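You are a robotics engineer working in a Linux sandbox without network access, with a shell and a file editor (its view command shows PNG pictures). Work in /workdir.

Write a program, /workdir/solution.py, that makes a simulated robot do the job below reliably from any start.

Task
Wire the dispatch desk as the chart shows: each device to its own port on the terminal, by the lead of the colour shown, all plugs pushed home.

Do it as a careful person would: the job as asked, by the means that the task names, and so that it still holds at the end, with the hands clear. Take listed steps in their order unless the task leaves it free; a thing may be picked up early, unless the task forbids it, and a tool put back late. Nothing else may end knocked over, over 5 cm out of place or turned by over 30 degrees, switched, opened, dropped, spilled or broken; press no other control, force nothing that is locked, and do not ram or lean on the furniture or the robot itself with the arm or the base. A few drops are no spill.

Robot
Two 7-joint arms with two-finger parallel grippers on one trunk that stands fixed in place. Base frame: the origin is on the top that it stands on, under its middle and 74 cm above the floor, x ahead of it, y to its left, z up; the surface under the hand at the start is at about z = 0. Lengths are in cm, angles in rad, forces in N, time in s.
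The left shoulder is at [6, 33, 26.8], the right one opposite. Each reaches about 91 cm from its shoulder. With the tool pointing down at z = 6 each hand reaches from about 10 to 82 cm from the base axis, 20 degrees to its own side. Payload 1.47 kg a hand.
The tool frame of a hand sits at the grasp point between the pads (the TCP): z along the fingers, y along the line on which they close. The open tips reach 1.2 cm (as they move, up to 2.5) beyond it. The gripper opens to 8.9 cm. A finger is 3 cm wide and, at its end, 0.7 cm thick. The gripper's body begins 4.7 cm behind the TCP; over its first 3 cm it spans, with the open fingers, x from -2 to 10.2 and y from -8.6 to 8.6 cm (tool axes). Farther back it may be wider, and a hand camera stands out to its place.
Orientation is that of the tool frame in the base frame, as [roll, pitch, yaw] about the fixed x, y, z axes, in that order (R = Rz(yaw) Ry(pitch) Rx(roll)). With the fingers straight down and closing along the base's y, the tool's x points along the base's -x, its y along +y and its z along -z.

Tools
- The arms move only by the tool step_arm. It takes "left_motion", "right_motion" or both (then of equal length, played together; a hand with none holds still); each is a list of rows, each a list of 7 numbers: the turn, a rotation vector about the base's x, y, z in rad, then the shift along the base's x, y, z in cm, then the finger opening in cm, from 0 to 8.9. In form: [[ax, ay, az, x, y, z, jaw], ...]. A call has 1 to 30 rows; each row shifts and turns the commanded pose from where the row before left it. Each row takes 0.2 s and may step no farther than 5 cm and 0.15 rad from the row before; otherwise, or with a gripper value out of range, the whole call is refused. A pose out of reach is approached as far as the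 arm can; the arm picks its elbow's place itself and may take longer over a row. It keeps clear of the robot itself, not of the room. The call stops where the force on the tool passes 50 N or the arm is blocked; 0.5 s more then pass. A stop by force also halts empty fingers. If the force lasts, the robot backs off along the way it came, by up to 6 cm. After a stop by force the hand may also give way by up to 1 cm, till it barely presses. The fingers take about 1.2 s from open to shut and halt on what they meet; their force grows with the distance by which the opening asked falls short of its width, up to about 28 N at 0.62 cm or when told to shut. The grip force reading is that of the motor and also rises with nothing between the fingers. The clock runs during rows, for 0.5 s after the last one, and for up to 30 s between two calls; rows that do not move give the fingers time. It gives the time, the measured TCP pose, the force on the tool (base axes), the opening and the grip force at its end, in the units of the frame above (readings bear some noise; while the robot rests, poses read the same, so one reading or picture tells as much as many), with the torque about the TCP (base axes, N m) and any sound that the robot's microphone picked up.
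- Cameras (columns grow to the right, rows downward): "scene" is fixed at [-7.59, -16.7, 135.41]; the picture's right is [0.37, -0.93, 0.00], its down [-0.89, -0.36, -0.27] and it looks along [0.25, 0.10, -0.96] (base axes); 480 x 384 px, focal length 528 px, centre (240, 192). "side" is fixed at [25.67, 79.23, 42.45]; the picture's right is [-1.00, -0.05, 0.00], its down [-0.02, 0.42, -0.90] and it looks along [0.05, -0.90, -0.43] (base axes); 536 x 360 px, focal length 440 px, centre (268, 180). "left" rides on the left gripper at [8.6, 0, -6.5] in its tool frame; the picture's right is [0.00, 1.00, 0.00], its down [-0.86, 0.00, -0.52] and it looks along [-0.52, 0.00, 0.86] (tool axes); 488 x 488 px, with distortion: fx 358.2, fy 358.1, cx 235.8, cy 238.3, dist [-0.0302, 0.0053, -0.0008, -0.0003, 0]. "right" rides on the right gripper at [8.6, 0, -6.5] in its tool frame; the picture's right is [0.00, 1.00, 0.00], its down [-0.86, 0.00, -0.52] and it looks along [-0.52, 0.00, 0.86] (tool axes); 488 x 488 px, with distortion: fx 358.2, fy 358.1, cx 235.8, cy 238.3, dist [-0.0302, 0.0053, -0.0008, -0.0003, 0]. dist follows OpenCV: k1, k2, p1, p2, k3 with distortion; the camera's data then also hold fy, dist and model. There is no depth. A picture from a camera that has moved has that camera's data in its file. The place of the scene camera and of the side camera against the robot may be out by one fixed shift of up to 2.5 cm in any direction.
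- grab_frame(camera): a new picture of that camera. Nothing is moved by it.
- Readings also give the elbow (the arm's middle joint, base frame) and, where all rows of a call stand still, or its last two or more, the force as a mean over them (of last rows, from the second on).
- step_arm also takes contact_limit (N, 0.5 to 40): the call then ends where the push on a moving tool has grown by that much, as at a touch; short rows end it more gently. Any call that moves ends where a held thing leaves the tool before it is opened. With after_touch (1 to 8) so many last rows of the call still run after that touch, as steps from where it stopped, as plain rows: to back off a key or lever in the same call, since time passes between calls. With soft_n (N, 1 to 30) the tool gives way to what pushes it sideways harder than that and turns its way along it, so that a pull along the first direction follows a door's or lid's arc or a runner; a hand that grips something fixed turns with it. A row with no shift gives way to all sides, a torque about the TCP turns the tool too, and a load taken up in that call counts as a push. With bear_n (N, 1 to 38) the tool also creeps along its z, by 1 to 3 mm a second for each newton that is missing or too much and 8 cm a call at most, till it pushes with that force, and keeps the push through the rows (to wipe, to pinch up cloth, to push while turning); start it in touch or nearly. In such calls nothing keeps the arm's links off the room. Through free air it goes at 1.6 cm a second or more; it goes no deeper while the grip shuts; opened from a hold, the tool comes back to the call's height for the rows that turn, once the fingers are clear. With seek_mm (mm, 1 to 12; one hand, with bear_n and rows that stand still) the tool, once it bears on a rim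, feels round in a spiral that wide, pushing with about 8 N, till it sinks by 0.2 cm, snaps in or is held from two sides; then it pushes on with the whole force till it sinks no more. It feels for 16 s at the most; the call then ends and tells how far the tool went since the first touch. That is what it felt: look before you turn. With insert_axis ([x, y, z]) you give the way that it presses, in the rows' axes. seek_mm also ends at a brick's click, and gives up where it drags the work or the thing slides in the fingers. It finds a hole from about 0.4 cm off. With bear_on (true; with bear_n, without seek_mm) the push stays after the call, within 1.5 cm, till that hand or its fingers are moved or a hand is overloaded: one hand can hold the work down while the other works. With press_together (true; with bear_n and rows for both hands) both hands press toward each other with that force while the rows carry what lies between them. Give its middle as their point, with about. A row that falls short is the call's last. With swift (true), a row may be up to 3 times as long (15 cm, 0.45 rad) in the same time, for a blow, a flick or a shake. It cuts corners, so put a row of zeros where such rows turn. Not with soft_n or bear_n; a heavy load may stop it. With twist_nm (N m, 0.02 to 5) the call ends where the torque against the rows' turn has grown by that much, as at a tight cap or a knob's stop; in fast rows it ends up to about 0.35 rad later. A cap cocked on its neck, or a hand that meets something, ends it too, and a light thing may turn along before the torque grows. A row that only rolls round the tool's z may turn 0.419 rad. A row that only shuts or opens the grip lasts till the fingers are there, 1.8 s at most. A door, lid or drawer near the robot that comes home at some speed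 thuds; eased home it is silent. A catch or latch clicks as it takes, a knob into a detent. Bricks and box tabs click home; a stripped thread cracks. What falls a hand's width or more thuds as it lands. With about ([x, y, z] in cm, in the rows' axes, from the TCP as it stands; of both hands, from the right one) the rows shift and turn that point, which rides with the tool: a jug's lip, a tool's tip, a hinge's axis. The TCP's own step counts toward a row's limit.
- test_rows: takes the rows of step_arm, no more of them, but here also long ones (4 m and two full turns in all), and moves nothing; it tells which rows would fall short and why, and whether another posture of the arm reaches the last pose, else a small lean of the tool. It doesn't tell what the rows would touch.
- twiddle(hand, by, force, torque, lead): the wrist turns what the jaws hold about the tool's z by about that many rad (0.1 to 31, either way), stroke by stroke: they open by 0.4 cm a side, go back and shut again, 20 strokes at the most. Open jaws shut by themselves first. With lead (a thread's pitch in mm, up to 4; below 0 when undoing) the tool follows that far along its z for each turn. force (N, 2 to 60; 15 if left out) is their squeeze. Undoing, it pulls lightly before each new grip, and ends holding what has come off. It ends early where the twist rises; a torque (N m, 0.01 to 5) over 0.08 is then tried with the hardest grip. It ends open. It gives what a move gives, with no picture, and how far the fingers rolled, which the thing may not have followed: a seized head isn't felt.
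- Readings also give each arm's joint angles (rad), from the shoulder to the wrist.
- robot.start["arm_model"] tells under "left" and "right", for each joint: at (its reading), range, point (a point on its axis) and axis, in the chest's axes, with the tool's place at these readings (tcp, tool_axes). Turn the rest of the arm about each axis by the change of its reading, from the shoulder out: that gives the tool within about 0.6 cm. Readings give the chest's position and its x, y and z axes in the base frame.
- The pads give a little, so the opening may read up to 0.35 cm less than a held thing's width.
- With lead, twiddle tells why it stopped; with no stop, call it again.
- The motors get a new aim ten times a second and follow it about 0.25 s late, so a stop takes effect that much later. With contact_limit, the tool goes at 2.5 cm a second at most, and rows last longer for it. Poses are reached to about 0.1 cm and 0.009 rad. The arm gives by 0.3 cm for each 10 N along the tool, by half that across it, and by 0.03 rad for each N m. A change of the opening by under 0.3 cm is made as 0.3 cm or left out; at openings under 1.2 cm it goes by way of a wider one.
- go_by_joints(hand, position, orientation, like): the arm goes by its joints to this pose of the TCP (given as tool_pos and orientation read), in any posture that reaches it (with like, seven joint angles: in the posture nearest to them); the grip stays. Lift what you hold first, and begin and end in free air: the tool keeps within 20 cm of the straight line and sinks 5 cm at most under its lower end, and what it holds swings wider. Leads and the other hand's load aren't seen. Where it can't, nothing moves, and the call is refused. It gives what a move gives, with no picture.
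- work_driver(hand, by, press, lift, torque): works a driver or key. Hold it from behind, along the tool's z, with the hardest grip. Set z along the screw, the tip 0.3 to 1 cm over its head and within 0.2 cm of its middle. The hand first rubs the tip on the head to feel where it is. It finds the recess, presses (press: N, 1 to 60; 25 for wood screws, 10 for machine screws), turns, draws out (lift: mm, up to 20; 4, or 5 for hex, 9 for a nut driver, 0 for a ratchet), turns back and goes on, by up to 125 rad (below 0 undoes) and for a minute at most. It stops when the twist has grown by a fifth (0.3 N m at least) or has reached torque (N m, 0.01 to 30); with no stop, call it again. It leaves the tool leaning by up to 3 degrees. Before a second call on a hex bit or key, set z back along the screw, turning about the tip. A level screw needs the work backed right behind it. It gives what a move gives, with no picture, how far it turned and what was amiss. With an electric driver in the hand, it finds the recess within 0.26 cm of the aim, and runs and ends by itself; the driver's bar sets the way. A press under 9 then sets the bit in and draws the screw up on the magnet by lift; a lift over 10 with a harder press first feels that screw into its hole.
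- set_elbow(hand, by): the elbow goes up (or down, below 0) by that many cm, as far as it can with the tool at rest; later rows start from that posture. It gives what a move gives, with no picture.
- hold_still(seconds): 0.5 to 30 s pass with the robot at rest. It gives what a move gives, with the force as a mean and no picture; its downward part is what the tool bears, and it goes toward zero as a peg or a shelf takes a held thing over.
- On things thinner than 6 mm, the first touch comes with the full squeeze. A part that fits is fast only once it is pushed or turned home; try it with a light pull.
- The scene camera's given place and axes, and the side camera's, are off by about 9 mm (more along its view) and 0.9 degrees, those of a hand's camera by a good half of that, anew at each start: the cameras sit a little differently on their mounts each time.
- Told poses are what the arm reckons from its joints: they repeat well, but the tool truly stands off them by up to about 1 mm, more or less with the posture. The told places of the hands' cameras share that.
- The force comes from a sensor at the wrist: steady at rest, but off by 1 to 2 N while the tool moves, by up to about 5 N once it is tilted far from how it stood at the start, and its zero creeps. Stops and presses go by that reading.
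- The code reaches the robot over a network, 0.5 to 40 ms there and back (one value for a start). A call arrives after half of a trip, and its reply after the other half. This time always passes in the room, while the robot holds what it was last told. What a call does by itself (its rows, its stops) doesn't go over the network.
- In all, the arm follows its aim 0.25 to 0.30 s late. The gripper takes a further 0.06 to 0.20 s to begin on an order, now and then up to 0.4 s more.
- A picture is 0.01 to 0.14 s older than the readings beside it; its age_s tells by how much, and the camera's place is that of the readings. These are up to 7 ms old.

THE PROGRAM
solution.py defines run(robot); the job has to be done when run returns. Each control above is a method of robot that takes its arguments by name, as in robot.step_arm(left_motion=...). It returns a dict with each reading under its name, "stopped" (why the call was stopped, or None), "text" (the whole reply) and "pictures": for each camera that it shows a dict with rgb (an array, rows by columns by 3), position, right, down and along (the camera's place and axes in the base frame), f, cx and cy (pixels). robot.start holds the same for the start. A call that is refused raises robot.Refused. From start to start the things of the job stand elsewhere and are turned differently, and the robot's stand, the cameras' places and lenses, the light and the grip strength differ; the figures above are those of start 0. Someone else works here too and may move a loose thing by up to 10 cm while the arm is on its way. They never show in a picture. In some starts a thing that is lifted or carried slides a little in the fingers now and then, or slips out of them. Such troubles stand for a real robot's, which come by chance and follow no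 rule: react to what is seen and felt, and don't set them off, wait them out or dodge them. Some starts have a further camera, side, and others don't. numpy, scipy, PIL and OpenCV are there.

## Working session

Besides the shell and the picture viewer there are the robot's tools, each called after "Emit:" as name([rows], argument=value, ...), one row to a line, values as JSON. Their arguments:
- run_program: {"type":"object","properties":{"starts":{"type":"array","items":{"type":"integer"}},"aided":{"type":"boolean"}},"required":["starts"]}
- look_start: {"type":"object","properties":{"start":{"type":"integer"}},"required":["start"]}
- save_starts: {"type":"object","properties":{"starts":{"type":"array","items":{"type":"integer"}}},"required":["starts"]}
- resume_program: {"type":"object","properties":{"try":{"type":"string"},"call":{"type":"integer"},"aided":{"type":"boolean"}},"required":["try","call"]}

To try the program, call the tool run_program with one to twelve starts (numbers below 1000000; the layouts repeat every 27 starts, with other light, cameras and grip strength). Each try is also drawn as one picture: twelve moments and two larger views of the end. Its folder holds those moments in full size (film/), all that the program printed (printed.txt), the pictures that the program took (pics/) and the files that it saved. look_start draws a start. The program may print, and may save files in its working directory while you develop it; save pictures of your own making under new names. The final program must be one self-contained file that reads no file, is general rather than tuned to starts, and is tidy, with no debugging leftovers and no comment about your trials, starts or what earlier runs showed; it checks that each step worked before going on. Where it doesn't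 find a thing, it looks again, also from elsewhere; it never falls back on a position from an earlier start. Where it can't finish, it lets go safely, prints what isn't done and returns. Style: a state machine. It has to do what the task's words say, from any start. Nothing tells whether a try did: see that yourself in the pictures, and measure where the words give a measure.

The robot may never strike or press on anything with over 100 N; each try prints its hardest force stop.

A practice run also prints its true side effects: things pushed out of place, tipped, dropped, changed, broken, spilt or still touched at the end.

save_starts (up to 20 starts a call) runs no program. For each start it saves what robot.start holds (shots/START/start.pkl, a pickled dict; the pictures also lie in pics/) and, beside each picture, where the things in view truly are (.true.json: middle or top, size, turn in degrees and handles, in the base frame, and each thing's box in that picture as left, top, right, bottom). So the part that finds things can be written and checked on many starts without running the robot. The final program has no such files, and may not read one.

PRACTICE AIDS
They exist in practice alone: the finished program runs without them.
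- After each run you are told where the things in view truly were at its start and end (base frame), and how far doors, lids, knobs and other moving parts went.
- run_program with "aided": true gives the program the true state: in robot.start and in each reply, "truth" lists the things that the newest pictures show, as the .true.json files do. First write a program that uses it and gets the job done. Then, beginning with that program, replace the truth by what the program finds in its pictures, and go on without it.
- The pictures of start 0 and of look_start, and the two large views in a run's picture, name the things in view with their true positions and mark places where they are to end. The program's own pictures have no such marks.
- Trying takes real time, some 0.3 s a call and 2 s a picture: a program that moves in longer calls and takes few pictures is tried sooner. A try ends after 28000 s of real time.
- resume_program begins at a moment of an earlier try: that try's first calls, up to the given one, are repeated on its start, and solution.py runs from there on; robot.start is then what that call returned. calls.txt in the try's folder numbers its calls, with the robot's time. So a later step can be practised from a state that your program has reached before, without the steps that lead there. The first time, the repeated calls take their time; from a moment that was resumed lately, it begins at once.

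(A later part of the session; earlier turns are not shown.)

```bash
cd /workdir; ls; wc -l src/*.py; cat src/a_head.py src/b_view.py src/c_rig.py
```

```text
dev
pics
runs
shots
solution.py
src
start0
   79 src/a_head.py
  143 src/b_view.py
  145 src/c_rig.py
  118 src/d_sockets.py
  396 src/e_leads.py
  108 src/f_model.py
  330 src/g_plan.py
  366 src/h_job.py
 1685 total
"""Wire the dispatch desk as its chart shows.

Lengths are in cm, angles in rad unless a name says degrees, forces in N. The base frame has x
ahead, y to the left and z up; the desk top is z = 0. A plug's heading is the direction in which
its nose points; the sockets face the robot, so a plug goes in at heading 0.
"""
from dataclasses import dataclass, field
from enum import Enum
from itertools import product

import cv2
import numpy as np
from scipy import ndimage, sparse
from scipy.optimize import least_squares
from scipy.sparse.csgraph import dijkstra
from scipy.spatial import cKDTree
from scipy.spatial.transform import Rotation

HANDS = ("left", "right")
SIDE = {"left": 1, "right": -1}
OTHER = {"left": "right", "right": "left"}
COLOURS = ("red", "yellow", "green", "blue", "white")
UP = np.array([0.0, 0.0, 1.0])

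# The parts, as built.
BODY_HALF = np.array([1.5, 0.83, 0.8])    # plug body: along its axis, across, up
BODY_ROUNDING = 0.2
BOOT_END = 2.5                            # from the body's middle back to where the cable begins
CABLE_RADIUS = 0.2
SOCKET_SIZE = {"slot": (1.35, 0.6), "round": (0.7, 0.7), "jack": (1.32, 0.92)}
NOSE_LENGTH = {"slot": 0.9, "round": 1.0, "jack": 1.3}
PORT_PITCH = 3.6
SAG_LENGTH = 9.0                          # a cable that leaves a socket sinks to the desk over about this

# The robot's feet on the desk: middle and radius.
BASE = {"left": np.array([6.0, 33.0]), "right": np.array([6.0, -33.0])}
FEET = ((BASE["left"], 6.4), (BASE["right"], 6.4), (np.zeros(2), 5.0))

# The hand.
CAMERA_PLACE = np.array([8.6, 0.0, -6.5])
CAMERA_AXES = np.array([[0.0, 1.0, 0.0], [-0.85624, 0.0, -0.51658], [-0.51658, 0.0, 0.85624]])
FINGER_HALF_WIDTH = 1.6
JAW_WIDE = 8.9


def unit(heading):
    return np.array([np.cos(heading), np.sin(heading), 0.0])


def ramp(value, low, high):
    """0 at low, 1 at high, straight between and level beyond."""
    return np.clip((value - low) / (high - low), 0, 1)


def flat_unit(heading):
    return np.stack([np.cos(heading), np.sin(heading)], -1)


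def wrap(angle):
    return (angle + np.pi) % (2 * np.pi) - np.pi


def spin(axis, angle):
    return Rotation.from_euler(axis, angle).as_matrix()


def tool_axes(heading, lean=0.0, roll=0.0):
    """Tool pointing down with its camera behind it; lean swings the fingers toward the heading."""
    return spin("z", heading) @ spin("x", roll) @ spin("y", -lean) @ np.diag([-1.0, 1.0, -1.0])


def tip_reach(opening):
    """How far the finger tips stand beyond the TCP; the fingers swing on links 5.5 cm long."""
    return np.sqrt(5.5 ** 2 - (opening / 2 - 0.9) ** 2) - 3.13


def sample(image, uv, order=1):
    return ndimage.map_coordinates(image, [uv[..., 1], uv[..., 0]], order=order, mode="nearest")


# ------------------------------------------------------------------------------------ cameras

class View:
    """A picture of a hand camera, with the camera's true mounting applied to its told pose."""

    def __init__(self, picture, mount, opening):
        self.rgb = np.asarray(picture["rgb"])
        self.opening = opening
        self.focal = np.array([picture["f"], picture.get("fy", picture["f"])], float)
        self.centre = np.array([picture["cx"], picture["cy"]], float)
        self.dist = np.array(picture.get("dist", np.zeros(5)), float)
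        told = np.array([picture["right"], picture["down"], picture["along"]], float)
        self.tool_axes = Rotation.from_matrix(told.T @ CAMERA_AXES).as_matrix()
        self.tool_place = np.array(picture["position"], float) - self.tool_axes @ CAMERA_PLACE
        self.set_mount(mount)

    def set_mount(self, mount):
        """mount: shift and rotation vector of the camera against its told pose, in its own axes."""
        self.place = self.from_tool(CAMERA_PLACE + mount[:3] @ CAMERA_AXES)
        self.axes = Rotation.from_rotvec(mount[3:6]).as_matrix().T @ CAMERA_AXES @ self.tool_axes.T

    def from_tool(self, points):
        return self.tool_place + points @ self.tool_axes.T

    def project(self, points):
        local = (points - self.place) @ self.axes.T
        depth = np.maximum(local[..., 2], 1e-3)
        x, y = np.clip(local[..., 0] / depth, -1.5, 1.5), np.clip(local[..., 1] / depth, -1.5, 1.5)
        k1, k2, p1, p2, k3 = self.dist
        r2 = x * x + y * y
        gain = 1 + r2 * (k1 + r2 * (k2 + r2 * k3))
        bent = np.stack([x * gain + 2 * p1 * x * y + p2 * (r2 + 2 * x * x),
                         y * gain + 2 * p2 * x * y + p1 * (r2 + 2 * y * y)], -1)
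        return bent * self.focal + self.centre

    def rays(self, uv):
        matrix = np.array([[self.focal[0], 0, self.centre[0]], [0, self.focal[1], self.centre[1]], [0, 0, 1]])
        flat = cv2.undistortPoints(np.asarray(uv, float).reshape(-1, 1, 2), matrix, self.dist)[:, 0]
        return (np.c_[flat, np.ones(len(flat))] @ self.axes).reshape(np.shape(uv)[:-1] + (3,))

    def onto_plane(self, uv, axis, level):
        rays = self.rays(uv)
        return self.place + rays * ((level - self.place[axis]) / rays[..., axis])[..., None]

    def warp(self, image, points):
        uv = self.project(points).astype(np.float32)
        return cv2.remap(image, uv[..., 0], uv[..., 1], cv2.INTER_LINEAR)

    def clear_of_fingers(self, margin=0.15):
        """Mask of the pixels that the hand's own fingers don't cover."""
        mask = np.ones(self.rgb.shape[:2], np.uint8)
        blocks = (((-1.6, 1.6), (0.0, 0.72), (-4.0, 0.0)), ((-0.8, 0.8), (0.7, 1.45), (-4.0, -0.8)),
                  ((-1.7, 1.7), (0.4, 2.1), (-5.2, -3.5)), ((-1.7, 1.7), (1.0, 4.5), (-7.5, -5.0)))
        for sign in (1, -1):
            for spans in blocks:
                grown = [(low - margin, high + margin) for low, high in spans]
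                corners = np.stack(np.meshgrid(*grown), -1).reshape(-1, 3)
                corners = (corners + [0, self.opening / 2, tip_reach(self.opening)]) * [1, sign, 1]
                outline = cv2.convexHull(self.project(self.from_tool(corners)).astype(np.int32))
                cv2.fillConvexPoly(mask, outline, 0)
        mask[:2], mask[-2:], mask[:, :2], mask[:, -2:] = 0, 0, 0, 0
        return mask


def edge_offsets(strength, spots):
    """Where each row of strength peaks, to a fraction of the spacing of spots, and how high."""
    rows = np.arange(len(strength))
    best = np.clip(strength.argmax(1), 1, len(spots) - 2)
    before, peak, after = (strength[rows, best + k] for k in (-1, 0, 1))
    shift = np.clip(0.5 * (before - after) / np.minimum(before - 2 * peak + after, -1e-9), -1, 1)
    inner = (peak >= before) & (peak >= after)
    return spots[best] + shift * (spots[1] - spots[0]), peak * inner


# Outline edges of one finger, from the middle of its pad's tip: ends and outward direction.
FINGER_EDGES = (((1.498, 0.30, 0.018), (1.498, 0.58, 0.018), (0, 0, 1)),
                ((-1.1, 0.0, 0.026), (1.0, 0.0, 0.026), (0, -1, 1)),
                ((-1.469, 0.007, -3.2), (-1.469, 0.007, -0.35), (0, -1, 0)),
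                ((1.588, 0.689, -1.1), (1.588, 0.689, -0.35), (0, 1, 0)))


def finger_outline(view, opening):
    """Points on the fingers' outline in the picture, with their outward normals."""
    points, along, outward = [], [], []
    for sign in (1, -1):
        mirror = np.array([1, sign, 1])
        for start, end, normal in FINGER_EDGES:
            count = max(6, int(np.linalg.norm(np.subtract(end, start)) / 0.15))
            points.append((np.linspace(start, end, count) + [0, opening / 2, tip_reach(opening)]) * mirror)
            along.append(np.tile(np.subtract(end, start) * mirror, (count, 1)))
            outward.append(np.tile(normal * mirror, (count, 1)))
    points, along, outward = np.vstack(points), np.vstack(along), np.vstack(outward)
    uv = view.project(view.from_tool(points))
    tangent = view.project(view.from_tool(points + 0.01 * along)) - uv
    normals = np.c_[-tangent[:, 1], tangent[:, 0]] / np.linalg.norm(tangent, axis=1, keepdims=True)
    normals *= np.sign(np.sum(normals * (view.project(view.from_tool(points + 0.01 * outward)) - uv), 1))[:, None]
    return points, uv, normals


def calibrate_mount(views):
    """Find how a hand's camera sits on its mount from the outline of the hand's black fingers."""
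    greys = [view.rgb.astype(np.float32).mean(2) for view in views]
    steps = np.arange(-1.8, 1.81, 0.12)
    shifts = np.stack(np.meshgrid(steps, steps, steps), -1).reshape(-1, 3)
    score = np.zeros(len(shifts))
    for view, grey in zip(views, greys):
        view.set_mount(np.zeros(6))
        points, _, normals = finger_outline(view, view.opening)
        shade = np.log(cv2.GaussianBlur(grey, (0, 0), 2.0) + 10)
        uv = view.project(view.from_tool(points[::3])[None] - (shifts @ view.axes)[:, None])
        contrast = sample(shade, uv + 4 * normals[::3], 0) - sample(shade, uv - 4 * normals[::3], 0)
        score += np.clip(contrast, -0.3, 0.6).mean(1)
    guess = np.r_[shifts[score.argmax()], np.zeros(3 + len(views))]
    smooth = [cv2.GaussianBlur(grey, (0, 0), 0.8) for grey in greys]

    def outlines(params):
        for view, slack in zip(views, params[6:]):
            view.set_mount(params[:6])
            yield finger_outline(view, view.opening + slack)[1:]

    for reach in (7, 4, 2.5):
        spots = np.arange(-reach, reach + 0.01, 0.5)
        seen = []
        for grey, (uv, normals) in zip(smooth, outlines(guess)):
            profile = sample(grey, uv[:, None] + spots[:, None] * normals[:, None], 3)
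            offsets, peaks = edge_offsets(np.gradient(profile, axis=1), spots)
            good = (peaks > 3) & (uv.min(1) > reach) & (uv.max(1) < len(grey) - reach)
            seen.append((uv + offsets[:, None] * normals, normals, good))

        def misfit(params):
            gaps = np.concatenate([np.sum((uv - found) * normals, 1)[good]
                                   for (uv, _), (found, normals, good) in zip(outlines(params), seen)])
            robust = np.sign(gaps) * np.sqrt(np.log1p((gaps / (0.12 * reach)) ** 2))
            return np.r_[robust / 2, params[:3] / 0.6, params[3:6] / 0.005, params[6:] / 0.03]

        fit = least_squares(misfit, guess, x_scale=np.r_[[0.1] * 3, [0.005] * 3, [0.03] * len(views)])
        guess = fit.x
    for view in views:
        view.set_mount(guess[:6])
    total = sum(len(good) for _, _, good in seen)
    return guess[:6], np.sum(np.abs(fit.fun[:-len(guess)]) < 0.5) / total



# --------------------------------------------------------------------------------------- arms

TRAVEL_HEIGHT = 25.0


def pose(place, heading, lean=0.0, roll=0.0):
    """A pose of a tool as one vector: x, y, z, heading, lean, roll."""
    return np.r_[place, heading, lean, roll]


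def moved(start, x=0.0, y=0.0, z=0.0):
    return start + [x, y, z, 0, 0, 0]


def raised(start):
    return moved(start, z=max(0.0, TRAVEL_HEIGHT - start[2]))


class Rig:
    """The two arms: keeps track of what they were told, moves them and takes their pictures."""

    def __init__(self, robot):
        self.robot = robot
        self.reading = robot.start
        self.aim = {hand: np.zeros(6) for hand in HANDS}
        self.aim = {hand: self.measured(hand) for hand in HANDS}
        self.jaw = {hand: min(self.opening(hand), JAW_WIDE) for hand in HANDS}
        self.mount = {hand: np.zeros(6) for hand in HANDS}
        self.heard = ""

    def measured(self, hand):
        axes = Rotation.from_euler("xyz", self.reading[hand + "_orientation"]).as_matrix()
        heading, roll, dip = Rotation.from_matrix(axes @ tool_axes(0.0).T).as_euler("ZXY")
        near = self.aim[hand][3]
        return pose(self.reading[hand + "_tool_pos"], near + wrap(heading - near), -dip, roll)

    def opening(self, hand):
        return self.reading[hand + "_gripper_width"]

    def force(self, hand):
        return np.array(self.reading[hand + "_ft_force"], float)

    def look(self, hand):
        picture = self.robot.grab_frame(camera=hand)["pictures"][hand]
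        return View(picture, self.mount[hand], self.opening(hand))

    def steps(self, hand, path, stride, turn):
        """The poses along a path from the hand's aim, at most stride and turn apart."""
        poses = [self.aim[hand]]
        for goal in path:
            gap = goal - poses[-1]
            count = max(np.linalg.norm(gap[:3]) / stride, np.abs(gap[3:]).sum() / turn, 1)
            poses.extend(np.linspace(poses[-1], goal, int(np.ceil(count)) + 1)[1:])
        return poses

    def rows(self, hand, poses):
        rows = []
        for before, after in zip(poses, poses[1:]):
            turn = Rotation.from_matrix(tool_axes(*after[3:]) @ tool_axes(*before[3:]).T).as_rotvec()
            rows.append([*turn.tolist(), *(after - before)[:3].tolist(), float(self.jaw[hand])])
        return rows

    def arc(self, hand, goal):
        """A path to the goal that keeps its distance from the arm's own foot."""
        ends = np.array([self.aim[hand], goal])
        offsets = ends[:, :2] - BASE[hand]
        bearings, radii = np.arctan2(offsets[:, 1], offsets[:, 0]), np.linalg.norm(offsets, axis=1)
        path = np.linspace(*ends, 8)
        path[:, :2] = BASE[hand] + np.linspace(*radii, 8)[:, None] * flat_unit(np.linspace(*bearings, 8))
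        return path[1:]

    def travel(self, hand, goal):
        """Rise, then go to the goal at travelling height or more, with the elbow up. False if it fails."""
        if self.aim[hand][2] < TRAVEL_HEIGHT - 1:
            self.move({hand: [raised(self.aim[hand])]})
        goal = raised(goal)
        bearing = np.arctan2(*(goal[:2] - BASE[hand])[::-1])
        twist = np.clip(SIDE[hand] * (goal[3] - bearing) - np.pi, -2.9, 2.9)
        try:
            self.reading = self.robot.go_by_joints(
                hand=hand, position=goal[:3].tolist(), like=[-SIDE[hand] * bearing, -0.2, 0.0, 2.3, 0.0, 1.0, twist],
                orientation=Rotation.from_matrix(tool_axes(*goal[3:])).as_euler("xyz").tolist())
        except self.robot.Refused:
            path = self.arc(hand, goal)
            return self.reaches(hand, path) and not self.move({hand: path})
        self.heard += self.reading["text"]
        self.aim[hand] = goal
        self.settle(hand, self.reading["stopped"])
        return not self.reading["stopped"]

    def go(self, hand, goal, jaw):
        """Travel to a goal and come down on it from above, with the fingers at an opening. False if it fails."""
        self.jaw[hand] = jaw
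        return self.travel(hand, goal) and not self.move({hand: [goal] * 2})

    def park(self, hand):
        goal = pose([22.0, SIDE[hand] * 52.0, 38.0], SIDE[hand] * np.radians(70))
        if np.abs(goal - self.aim[hand]).max() > 0.5:
            self.travel(hand, goal)

    def settle(self, hand, stopped):
        """Take the measured pose for the aim where the two have parted."""
        gap = np.abs(self.measured(hand) - self.aim[hand])
        if stopped or (np.linalg.norm(self.force(hand)) < 5 and (gap[:3].max() > 0.22 or gap[3:].max() > 0.02)):
            self.aim[hand] = self.measured(hand)

    def reaches(self, hand, path):
        """Whether the arm can follow the whole path from where it stands."""
        poses = next(poses for stride in (5, 8, 12, 20, 400)
                     if len(poses := self.steps(hand, path, stride, stride / 20)) <= 31)
        rows = self.rows(hand, poses)
        try:
            return "short" not in self.robot.test_rows(**{hand + "_motion": rows})["text"]
        except self.robot.Refused:
            return False

    def move(self, paths, stride=4.5, **options):
        """Play a path of poses for one hand or both; returns why it was stopped, or None."""
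        poses = {hand: self.steps(hand, path, stride, 0.13) for hand, path in paths.items()}
        length = max(len(steps) for steps in poses.values())
        for steps in poses.values():
            steps.extend([steps[-1]] * (length - len(steps)))
        for first in range(0, length - 1, 30):
            parts = {hand: steps[first:first + 31] for hand, steps in poses.items()}
            motions = {hand + "_motion": self.rows(hand, part) for hand, part in parts.items()}
            self.reading = self.robot.step_arm(**motions, **options)
            self.heard += self.reading["text"]
            stopped = self.reading["stopped"]
            if "out of reach" in self.reading["text"] or "would meet" in self.reading["text"]:
                stopped = stopped or "out of reach"
            for hand, part in parts.items():
                self.aim[hand] = part[-1]
                self.settle(hand, stopped or "bear_n" in options)
            if stopped:
                return stopped
        return None

    def wait(self, hand, rows, **options):
        return self.move({hand: [self.aim[hand]] * rows}, **options)

    def set_jaw(self, hand, opening):
        self.jaw[hand] = opening
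        return self.wait(hand, 1)
```

```bash
cd /workdir; cat src/f_model.py
```

```text
# ------------------------------------------------------------------- models of lead and hand

NODES = 13
STIFFNESS = 2000.0       # a cable's bending stiffness, and ...
PLUG_DRAG = 30.0         # ... a plug's friction, both against the friction of 1 cm of cable
DEVICE_HEIGHT = 14.0
GRIP_JAW = 2.6
GRIP_LEAN = np.radians(12)
GRIP_BACK = 0.6          # the pads' middle stands this far behind the middle of the plug's body
LIFT = 5.0               # clears the seated plugs
TURN_ROLLS = np.radians((-6, 54))
WRIST_HEIGHT = 27.0      # above the finger tips

# Corners of the hand at GRIP_JAW: forward, sideways and up from the middle of the finger tips.
HAND_CORNERS = np.array([(ahead, sign * aside, above) for sign in (1, -1) for aheads, aside, above in (
    ((-1.6, 1.6), 2.0, 0.0), ((-0.8, 0.8), 2.75, 0.8), ((-1.7, 1.7), 3.4, 3.8), ((-2.0, 2.0), 6.3, 6.8),
    ((-3.7, 3.7), 3.0, 9.5), ((-2.0, 2.0), 6.3, 9.5), ((5.8,), 2.0, 11.5), ((-11.0,), 2.0, 9.5),
    ((-11.0, 5.8), 4.0, 15.0), ((-5.0, 5.0), 5.0, 22.0), ((-5.0, 5.0), 5.0, 30.0)) for ahead in aheads])


def refined(lines, times):
    """Polylines (along the last axis but one) with each stretch cut into so many parts."""
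    count = lines.shape[-2]
    marks = np.linspace(0, count - 1, (count - 1) * times + 1)
    weights = np.maximum(0, 1 - np.abs(marks[:, None] - np.arange(count)))
    return weights @ lines


def directions(nodes):
    steps = np.diff(nodes, axis=-2)
    return np.unwrap(np.arctan2(steps[..., 1], steps[..., 0]))


def dragged(nodes, held, tracks, seated):
    """The shapes that a lead takes while one of its nodes is led along each of the tracks.

    The lead is a stiff rod that slides on the desk. tracks holds x, y and the turn since the
    start for each step; seated lists the nodes that sit in a socket.
    """
    count = len(nodes) - 1
    length = np.linalg.norm(np.diff(nodes, axis=0), axis=1).mean()
    start = directions(nodes)
    index = np.arange(count + 1)
    lever = length * ((index[:count] < index[:, None]) * 1.0 - (index[:count] < held))
    bending = np.diff(np.eye(count), axis=0)
    bending = STIFFNESS / length * bending.T @ bending
    friction = np.r_[PLUG_DRAG, np.full(count - 1, length), PLUG_DRAG]
    clamp, turning = np.zeros(count), np.zeros(count)
    for node in (held, *seated):
        friction *= 0.1 + 0.9 * ramp(np.abs(index - node) * length, 6.0, 14.0)
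        clamp[min(node, count - 1)] = 20 * STIFFNESS
    turning[min(held, count - 1)] = 1
    anchored = np.isin(index, seated)
    angles = np.tile(start, (len(tracks), 1))
    shapes = [np.tile(nodes, (len(tracks), 1, 1))]
    for step in tracks.transpose(1, 0, 2)[1:]:
        rest = np.where(anchored[:, None], nodes, shapes[-1])
        for _ in range(5):
            slip = step[:, None, :2] + lever @ flat_unit(angles) - rest
            weights = np.where(anchored, 60.0, friction / (np.linalg.norm(slip, axis=2) + 0.15))
            pull = lever.T @ (weights[..., None] * slip)
            slope = (np.sum(pull * flat_unit(angles + np.pi / 2), 2) + angles @ bending
                     + clamp * (angles - start - turning * step[:, 2:]))
            curve = (lever.T * weights[:, None]) @ lever * np.cos(angles[:, None] - angles[..., None])
            curve += bending + np.eye(count) * (clamp + np.linalg.norm(pull, axis=2))[:, None]
            angles = angles - np.linalg.solve(curve, slope[..., None])[..., 0]
        shapes.append(step[:, None, :2] + lever @ flat_unit(angles))
    return np.stack(shapes, 1)


def grip_poses(spots, lean=0.0, roll=0.0, floor=0.1, back=0.0):
    """Tool poses for gripping at spots (x, y, heading), with the lowest corner of a finger at floor."""
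    height = floor + FINGER_HALF_WIDTH * np.sin(lean) + (GRIP_JAW / 2 + 0.7) * abs(np.sin(roll))
    offset = [-back, 0, height] - tip_reach(2 * BODY_HALF[1]) * tool_axes(0.0, lean, roll)[:, 2]
    heading = spots[..., 2]
    places = spots[..., :2] + offset[0] * flat_unit(heading) + offset[1] * flat_unit(heading + np.pi / 2)
    return np.stack(np.broadcast_arrays(places[..., 0], places[..., 1], offset[2], heading, lean, roll), -1)


def turning_poses(spots, way):
    """The poses in which a hand that twists a cable takes it and lets it go."""
    return np.stack([grip_poses(spots, roll=way * roll, floor=floor) for roll, floor in zip(TURN_ROLLS, (0, -0.2))], -2)


def hand_points(poses, corners):
    turns = Rotation.from_euler("ZXY", poses.reshape(-1, 6)[:, [3, 5, 4]] * [1, 1, -1]).as_matrix()
    points = (corners - [0, 0, tip_reach(GRIP_JAW)]) @ turns.transpose(0, 2, 1)
    return poses[..., None, :3] + points.reshape(poses.shape[:-1] + (-1, 3))


def hand_room(poses, row):
    """How far the hand stays from the devices and from the robot's feet."""
    x, y, z = np.moveaxis(hand_points(poses, HAND_CORNERS), -1, 0)
    rooms = [np.max([row.face_x - x, z - DEVICE_HEIGHT, row.span[0] - y, y - row.span[1]], 0)]
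    rooms += [np.hypot(x - foot[0], y - foot[1]) - radius - 1.0 for foot, radius in FEET]
    return np.min(rooms, (0, -1))


def arm_strain(hand, poses):
    """0 for poses that an arm takes with ease, 1 and more for those at the end of its range."""
    wrist = hand_points(poses, np.array([[0.0, 0.0, WRIST_HEIGHT]]))[..., 0, :2]
    reach = np.linalg.norm(wrist - BASE[hand], axis=-1)
    spare = np.linalg.norm(wrist - BASE[OTHER[hand]], axis=-1)
    twist = np.degrees(SIDE[hand] * (poses[..., 3] - np.arctan2(*np.moveaxis(wrist - BASE[hand], -1, 0)[::-1])))
    return (2 * ramp(reach, 20.5, 17.0) + 2 * ramp(reach, 66, 80) + 2 * ramp(spare, 22, 13)
            + 0.3 * ramp(twist, 0, -45) + 2 * ramp(twist, -45, -70) + 2 * ramp(twist, 260, 350))
```

```bash
cd /workdir; cat src/g_plan.py
```

```text
# ----------------------------------------------------------------------------------- planning

SHIFT_COST = 0.7
IDLE_SHIFT = 1.5         # added to the cost of a shift that gains next to nothing
AIM_GAP = 4.0            # from the plug's body to the device, where the aim is taken
BURIAL = 2.6             # the cost of a seated lead that lies on a loose one close to the devices


@dataclass
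class Move:
    """One grip and carry: into a socket, or to a better place on the desk."""
    cost: float
    hand: str
    lead: Lead
    plug: Plug               # None for a grip on the cable
    spot: np.ndarray         # x, y and the hand's heading at the grip
    style: dict              # the arguments of grip_poses
    way: np.ndarray          # the spots through which the grip is carried
    lift: float
    shape: np.ndarray        # how the lead is expected to lie afterwards
    socket: Socket = None    # the socket to plug into
    turn_for: Socket = None  # the socket whose plug is rolled over by twisting the cable ...
    turn: int = 0            # ... and the way, about the cable's run from the left plug to the right

    @property
    def grip(self):
        return grip_poses(self.spot, **self.style)

    @property
    def carry(self):
        return [moved(step, z=self.lift) for step in grip_poses(np.vstack([self.spot, self.way[1:]]), **self.style)]

    @property
    def ending(self):
        if self.turn_for:
            return turning_poses(self.spot, -np.sign(self.style["roll"]))[-1]
        return moved(self.carry[-1], x=AIM_GAP, z=-LIFT / 2) if self.socket else moved(self.carry[-1], z=-self.lift)

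    def grips_like(self, other):
        return self.hand == other.hand and np.abs(self.grip[3:] - other.grip[3:]).max() < 0.15


@dataclass
class Setback:
    """A move that has been tried, and how much it speaks against the same grip or the same carry."""
    move: Move
    weight: float
    at_grip: bool

    def against(self, move):
        tried = self.move
        if move.lead.colour != tried.lead.colour:
            return 0.0
        weary = 0.12 * (move.socket is None and tried.socket is None)
        if np.linalg.norm(move.spot[:2] - tried.spot[:2]) > 2.5:
            return weary
        if self.at_grip:
            return weary + self.weight * (2.0 if move.grips_like(tried) else 1.2)
        if move.socket is not tried.socket:
            return weary
        same_way = np.linalg.norm((move.way - tried.way)[:, :2], axis=1).max() < 4.0
        return weary + self.weight * (1.0 + 0.5 * same_way + 0.5 * move.grips_like(tried))


class Planner:
    """Weighs the next moves. Costs count roughly the further moves that they are likely to cause."""

    def __init__(self, row, leads, setbacks):
        self.row = row
        self.setbacks = setbacks
        self.leads = leads
        self.nodes = {lead.colour: resampled(lead.path[:, :2], count=NODES) for lead in leads}
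        self.trees = {lead.colour: cKDTree(lead.path[:, :2]) for lead in leads}

    def moves(self):
        moves = []
        for lead in self.leads:
            if lead.done:
                continue
            options = list(self.shifts(lead))
            for end in lead.loose_ends:
                if lead.plugs[end].quality:
                    options += self.turnings(lead, end) if self.misfit(lead, end) else self.insertions(lead, end)
            before = self.trouble(lead, self.nodes[lead.colour][None], lead.loose_ends)[0]
            for move in options:
                move.cost += sum(setback.against(move) for setback in self.setbacks) - before
                if move.socket is None and move.turn_for is None and move.cost > -0.15:
                    move.cost += IDLE_SHIFT
            moves += options
        return sorted(moves, key=lambda move: move.cost)

    def others(self, lead):
        return [other for other in self.leads if other is not lead]

    def misfit(self, lead, end):
        """Whether a plug has to be rolled over before it will go in."""
        return self.row.of(lead.colour)[end].misses >= 2

    def distance(self, other, points):
        return self.trees[other.colour].query(points, distance_upper_bound=8.0)[0]

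    def nearest(self, other, points):
        """How far another lead is from the points, and how high it runs there if it is within a finger's sweep."""
        gaps, index = self.trees[other.colour].query(points, distance_upper_bound=3.5)
        return gaps, np.r_[other.path[:, 2], 0][index]

    def plug_spots(self, lead, shapes, end):
        """Where the plug at one end of the shapes lies; its heading counts the turn that it needs."""
        angles = directions(shapes)
        chord = shapes[..., -1, :] - shapes[..., 0, :]
        bearing = np.arctan2(chord[..., 0], -chord[..., 1]) - np.pi / 2
        excess = angles.mean(-1) - bearing
        for seated in lead.seated_ends:
            excess = angles[..., -1] if seated else angles[..., 0] + np.pi
        angles = angles - 2 * np.pi * np.round(excess / (2 * np.pi))[..., None]
        heading = angles[..., -1] if end else angles[..., 0] + np.pi
        return np.concatenate([shapes[..., -end, :], heading[..., None]], -1)

    def clutter(self, lead, spots, back, doubt):
        """How much other leads hinder the fingers at the spots: those that lie flat, and those that stand higher."""
        flat, high = np.zeros(len(spots)), np.zeros(len(spots))
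        for other in self.others(lead):
            points = other.solid
            offsets = points[:, :2] - spots[:, None, :2]
            along = np.abs(np.sum(offsets * flat_unit(spots[:, None, 2]), 2) + back)
            aside = np.abs(np.sum(offsets * flat_unit(spots[:, None, 2] + np.pi / 2), 2))
            raised = points[:, 2] > 0.55
            gap = np.maximum(along - FINGER_HALF_WIDTH, aside - np.where(points[:, 2] > 1.2, 2.6, 2.0))
            near = ramp(gap, 0.45 + doubt, 0.15 - 0.5 * doubt)
            on_top = (other.colour in lead.under) & (aside < 0.6)
            flat = np.maximum(flat, near.max(1))
            high = np.maximum(high, (near * (raised | on_top)).max(1))
        return flat, high

    def plug_trouble(self, lead, shapes, end):
        """How hard it would be to take the plug at one end of the shapes straight to its socket."""
        if self.misfit(lead, end):
            return np.min([costs for costs, *_ in self.twists(lead, shapes, end)], 0)
        spots = self.plug_spots(lead, shapes, end)
        poses = grip_poses(spots, GRIP_LEAN, back=GRIP_BACK)
        strain = np.min([arm_strain(hand, poses) for hand in HANDS], 0)
        flat, high = self.clutter(lead, spots, GRIP_BACK, 1.5)
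        room = hand_room(poses, self.row)
        astray = 2 * ramp(spots[:, 0], 14.0, 2.0) + 2 * ramp(np.abs(spots[:, 1] - self.row.middle), 52.0, 58.0)
        parts = np.array([np.minimum(1.5 * strain, 1.5), 1.5 * ramp(room, 2.5, -0.5), 0.2 * flat + 1.2 * high])
        return 0.7 * parts.max(0) + 0.3 * parts.sum(0) + astray + 0.2 * np.maximum(-room, 0)

    def twists(self, lead, shapes, end):
        """The ways to roll over the plug at one end of the shapes: costs, hand, spots, the cable's and the hand's way."""
        for held in (NODES - 3, NODES - 4, NODES - 5) if end else (2, 3, 4):
            spots = np.c_[shapes[:, held], wrap(directions(shapes)[:, held - 1:held + 1].mean(1))]
            hindrance = 1.5 * sum(self.clutter(lead, spots, 0.0, 0.5)) + 0.2 * (held % 2 == 0)
            for half_turns, turn in product((-1, 0, 1), self.row.of(lead.colour)[end].turns):
                grips, way = spots + [0, 0, np.pi * half_turns], -turn if half_turns else turn
                poses = turning_poses(grips, way)
                room = hand_room(poses, self.row).min(1)
                costs = hindrance + 1.5 * ramp(room, 2.5, 0.5) + 0.1 * np.maximum(-room, 0)
                for hand in HANDS:
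                    yield costs + arm_strain(hand, poses).max(1), hand, grips, turn, way

    def pull(self, lead, shapes, end):
        """How far a plug has to go toward its own side; below 0 it would be pushed against its cable."""
        return (1 - 2 * end) * (self.row.of(lead.colour)[end].place[1] - shapes[..., -end, 1])

    def depth(self, points):
        """1 for points close to the devices, where seated cables hang in the air, 0 for those well out."""
        return ramp(points[..., 0], self.row.face_x - 16, self.row.face_x - 7)

    def in_the_way(self, other, lead):
        """How deep another lead lies in the place that a lead will take once both its plugs are in."""
        left, right = (socket.place[1] for socket in self.row.of(lead.colour))
        points = other.path[other.path[:, 2] < 0.9]
        return self.depth(points[(points[:, 1] < left + 1) & (points[:, 1] > right - 1)]).max(initial=0.0)

    def trouble(self, lead, shapes, loose):
        """What a lead that lies in the shapes with these ends loose would still cost, itself and the others."""
        points = refined(shapes, 5)
        depth = self.depth(points)
        cost = ramp(points[:, 8:-8, 0].max(1), self.row.face_x - 5, self.row.face_x)
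        troubles = {end: self.plug_trouble(lead, shapes, end) for end in loose}
        if len(loose) == 1:
            cost += 0.5 + troubles[loose[0]] + 0.4 * depth[:, -loose[0]]
        elif loose:
            pulls = [self.pull(lead, shapes, end) for end in loose]
            cost += np.min([troubles[end] + troubles[1 - end] * (0.2 + 0.8 * ramp(pulls[end], 12.0, 0.0))
                            + 2.5 * ramp(pulls[end], -8.0, -24.0) for end in loose], 0)
            cost += 1.2 * depth.mean(1) + 0.4 * depth.max(1)
        for other in self.others(lead):
            crossings = ramp(self.distance(other, points), 1.5, 0.4)
            beneath = other.colour in lead.under
            seated = bool(other.seated_ends) if beneath else len(loose) < 2
            cover = np.max(crossings * (0.55 + BURIAL * depth if seated else 0.25), 1)
            if loose if beneath else other.loose_ends:
                cost += np.maximum(cover, BURIAL * self.in_the_way(other, lead) * (seated and not beneath))
            for end in other.loose_ends:
                offsets = points - other.plugs[end].centre[:2]
                weight = (1.0 if other.seated_ends else 0.5) * (2 - len(loose) / 2)
                cost += 0.8 * weight * ramp(np.linalg.norm(offsets, axis=2).min(1), 4.0, 1.5)
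                if not loose:
                    swept = np.unwrap(np.arctan2(offsets[..., 1], offsets[..., 0]))
                    cost += 0.4 * weight * (np.abs(swept[:, -1] - swept[:, 0]) > np.pi)
        return cost

    def relief(self, lead, shapes):
        """What is gained by shifting plugs away from places where they are hidden or could not be taken."""
        gain = np.zeros(len(shapes))
        for end in lead.loose_ends:
            place = lead.plugs[end].centre[:2]
            failed = sum(setback.weight for setback in self.setbacks if setback.move.lead.colour == lead.colour
                         and np.linalg.norm(setback.move.spot[:2] - place) < 2.5)
            failed += 2.0 * (not lead.plugs[end].quality)
            gain += min(failed, 2.5) * ramp(np.linalg.norm(shapes[:, -end] - place, axis=1), 2.0, 8.0)
        return gain

    def risk(self, lead, held, films, lifts):
        """What may go wrong while a lead is lifted and dragged through the shapes of each film."""
        cost = np.zeros(len(films))
        carried = refined(films[:, :, held], 4)
        tails = [end for end in lead.loose_ends if end * (NODES - 1) != held]
        for other in self.others(lead):
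            if other.colour in lead.under:
                covered = lead.path[self.distance(other, lead.path[:, :2]) < 0.5, :2]
                nearest = np.linalg.norm(covered - films[0, 0, held], axis=1).min(initial=20.0)
                cost += 0.2 + ramp(lifts, 1.5, LIFT) * ramp(nearest, 14.0, 6.0) * (0.5 if other.done else 1.0)
                cost += (1.2 if other.seated_ends else 0.5) * (self.distance(other, carried).min(1) < 0.6)
            for end in tails:
                gaps, heights = self.nearest(other, refined(films[:, :, -end], 3))
                cost += np.max(ramp(gaps, 2.0, 1.0) * (0.08 + 0.4 * ramp(heights, 0.4, 2.0)), 1)
        for end in tails:
            trail = films[:, :, -end]
            cost += ramp(trail[..., 0].max(1) - np.maximum(trail[:, 0, 0], self.row.face_x - 4), 0.0, 4.0)
            for foot, radius in FEET:
                cost += 0.5 * ramp(np.linalg.norm(trail[:, 1:] - foot, axis=2).min(1), radius + 2, radius - 1)
        return cost

    def tautness(self, lead, held, tracks):
        """How much tighter than is good the cable between a seated plug and the grip would be drawn."""
        nodes, worst = self.nodes[lead.colour], np.zeros(len(tracks))
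        for end in lead.seated_ends:
            boot = lead.plugs[end].centre[:2] - [BOOT_END, 0]
            length = abs(held / (NODES - 1) - end) * lead.length - 2 * BOOT_END
            away = directions(nodes)[min(held, NODES - 2)] + np.pi * (1 - end)
            slack = length - np.linalg.norm(tracks[..., :2] + BOOT_END * flat_unit(away + tracks[..., 2]) - boot, axis=2)
            worst = np.minimum(slack[:, 0], 3.0) - slack.min(1)
        return np.maximum(worst, 0)

    def outcomes(self, lead, held, ways, loose):
        """Cost, lift and final shape of a lead for each way of the held node."""
        tracks = refined(ways - [0, 0, ways[0, 0, 2]], 10)
        films = dragged(self.nodes[lead.colour], held, tracks, [end * (NODES - 1) for end in lead.seated_ends])
        lifts = np.full(len(ways), 2.0 if loose == lead.loose_ends else LIFT)
        for other in self.others(lead):
            lifts = np.maximum(lifts, self.nearest(other, tracks[..., :2])[1].max(1) + 1.4)
        travel = np.linalg.norm(np.diff(ways[..., :2], axis=1), axis=2).sum(1)
        costs = (self.trouble(lead, films[:, -1], loose) + self.risk(lead, held, films, lifts)
                 + self.tautness(lead, held, tracks) + 0.003 * travel)
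        return costs, lifts, films[:, -1]

    def offers(self, lead, plug, ways, style, costs, lifts, shapes, socket=None):
        """The best few of the ways for each hand that can take the grip."""
        room = hand_room(grip_poses(ways[0, 0], **style), self.row)
        if room < 0.15:
            return
        carries = grip_poses(refined(ways, 5), **style) + lifts[:, None, None] * np.eye(6)[2]
        costs = costs + ramp(room, 0.6, 0.15) + 3 * ramp(hand_room(carries[:, 1:], self.row).min(1), 0.6, -0.4)
        if socket is None:
            costs = costs + 3 * ramp(hand_room(grip_poses(ways[:, -1], **style), self.row), 1.0, 0.0)
        for hand in HANDS:
            strain = arm_strain(hand, carries).max(1)
            for best in np.argsort(costs + strain)[:3]:
                if strain[best] < 1.8:
                    yield Move(costs[best] + strain[best], hand, lead, plug, ways[best, 0], style,
                               ways[best], lifts[best], shapes[best], socket)

    def insertions(self, lead, end):
        plug, socket, side = lead.plugs[end], self.row.of(lead.colour)[end], 1 - 2 * end
        heading = self.plug_spots(lead, self.nodes[lead.colour], end)[2]
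        start = np.r_[plug.centre[:2], heading + wrap(plug.heading - heading)]
        goal = np.array([socket.place[0] - BODY_HALF[0] - AIM_GAP, socket.place[1], 0.0])
        ways = [np.linspace(start, goal, 4)]
        for depth in (9, 13, 17, 21, 25):
            for beyond in (-10, 0, 8, 16):
                turn = np.array([self.row.face_x - depth, goal[1] + side * beyond, 0.6 * start[2]])
                lane = np.array([turn[0], start[1] + np.clip((turn[1] - start[1]) / 3, -10, 10), start[2]])
                ways.append([start, lane, turn, goal])
        ways = np.array(ways)
        home = np.concatenate([ways, ways[:, -1:] + [AIM_GAP, 0, 0]], 1)
        costs, *rest = self.outcomes(lead, end * (NODES - 1), home, [e for e in lead.loose_ends if e != end])
        if not lead.seated_ends:
            costs += 4 * ramp(self.pull(lead, self.nodes[lead.colour], end), -8.0, -24.0) - 0.6
        flat, high = (part[0] for part in self.clutter(lead, start[None], GRIP_BACK, 0.0))
        floor = max(plug.centre[2] - BODY_HALF[2], 0.45 if flat > 0.2 else 0.1)
        style = dict(lean=GRIP_LEAN, floor=floor, back=GRIP_BACK)
        return self.offers(lead, plug, ways, style, costs + 0.15 * flat + 2 * high - 0.5, *rest, socket)

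    def turnings(self, lead, end):
        nodes, socket = self.nodes[lead.colour], self.row.of(lead.colour)[end]
        staying = self.trouble(lead, nodes[None], lead.loose_ends)[0]
        for (cost,), hand, (spot,), turn, way in self.twists(lead, nodes[None], end):
            if hand_room(turning_poses(spot, way), self.row).min() > 0.8 and cost < 2.0:
                yield Move(staying + cost - 1.5, hand, lead, None, spot, dict(roll=way * TURN_ROLLS[0], floor=0.0),
                           np.array([spot, spot]), LIFT, nodes, turn_for=socket, turn=turn)

    def shifts(self, lead):
        nodes = self.nodes[lead.colour]
        ring = flat_unit(np.radians(np.arange(0, 360, 30)))
        steps = np.array([[*(far * way), turn] for far, turn in ((5, 0), (10, -0.5), (10, 0.5), (17, 0)) for way in ring])
        for held in (0, 2, 3, 4, 5, 6, 7, 8, 9, 10, 12):
            end = {0: 0, NODES - 1: 1}.get(held)
            plug = None if end is None else lead.plugs[end]
            if any(abs(held - end * (NODES - 1)) < 5 for end in lead.seated_ends) or (plug and not plug.quality):
                continue
            if plug:
                start = np.r_[plug.centre[:2], plug.heading]
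            else:
                start = np.r_[nodes[held], directions(nodes)[held - 1:held + 1].mean()]
            ways = np.stack([np.tile(start, (len(steps), 1)), start + steps], 1)
            costs, lifts, shapes = self.outcomes(lead, held, ways, lead.loose_ends)
            flat, high = (part[0] for part in self.clutter(lead, start[None], 0.0, 0.0))
            costs += SHIFT_COST - self.relief(lead, shapes) + 2 * high + (0.15 * flat if plug else 0.1 + 2 * flat)
            for end in lead.loose_ends:
                inward = (nodes[held] - nodes[-end]) / max(np.linalg.norm(nodes[held] - nodes[-end]), 1.0)
                costs += 0.05 * np.maximum(-steps[:, :2] @ inward, 0)
            for heading in wrap(start[2]) + np.pi * np.array([-1, 0, 1]):
                for roll in np.radians((0, -16, 16, -22, 22, -28, 28) if plug else (0,)):
                    floor = 0.08 if not plug else 0.45 if flat > 0.2 and not roll else 0.1
                    yield from self.offers(lead, plug, ways + [0, 0, heading - start[2]], dict(roll=roll, floor=floor),
                                           costs + 1.5 * roll ** 2, lifts, shapes)
```

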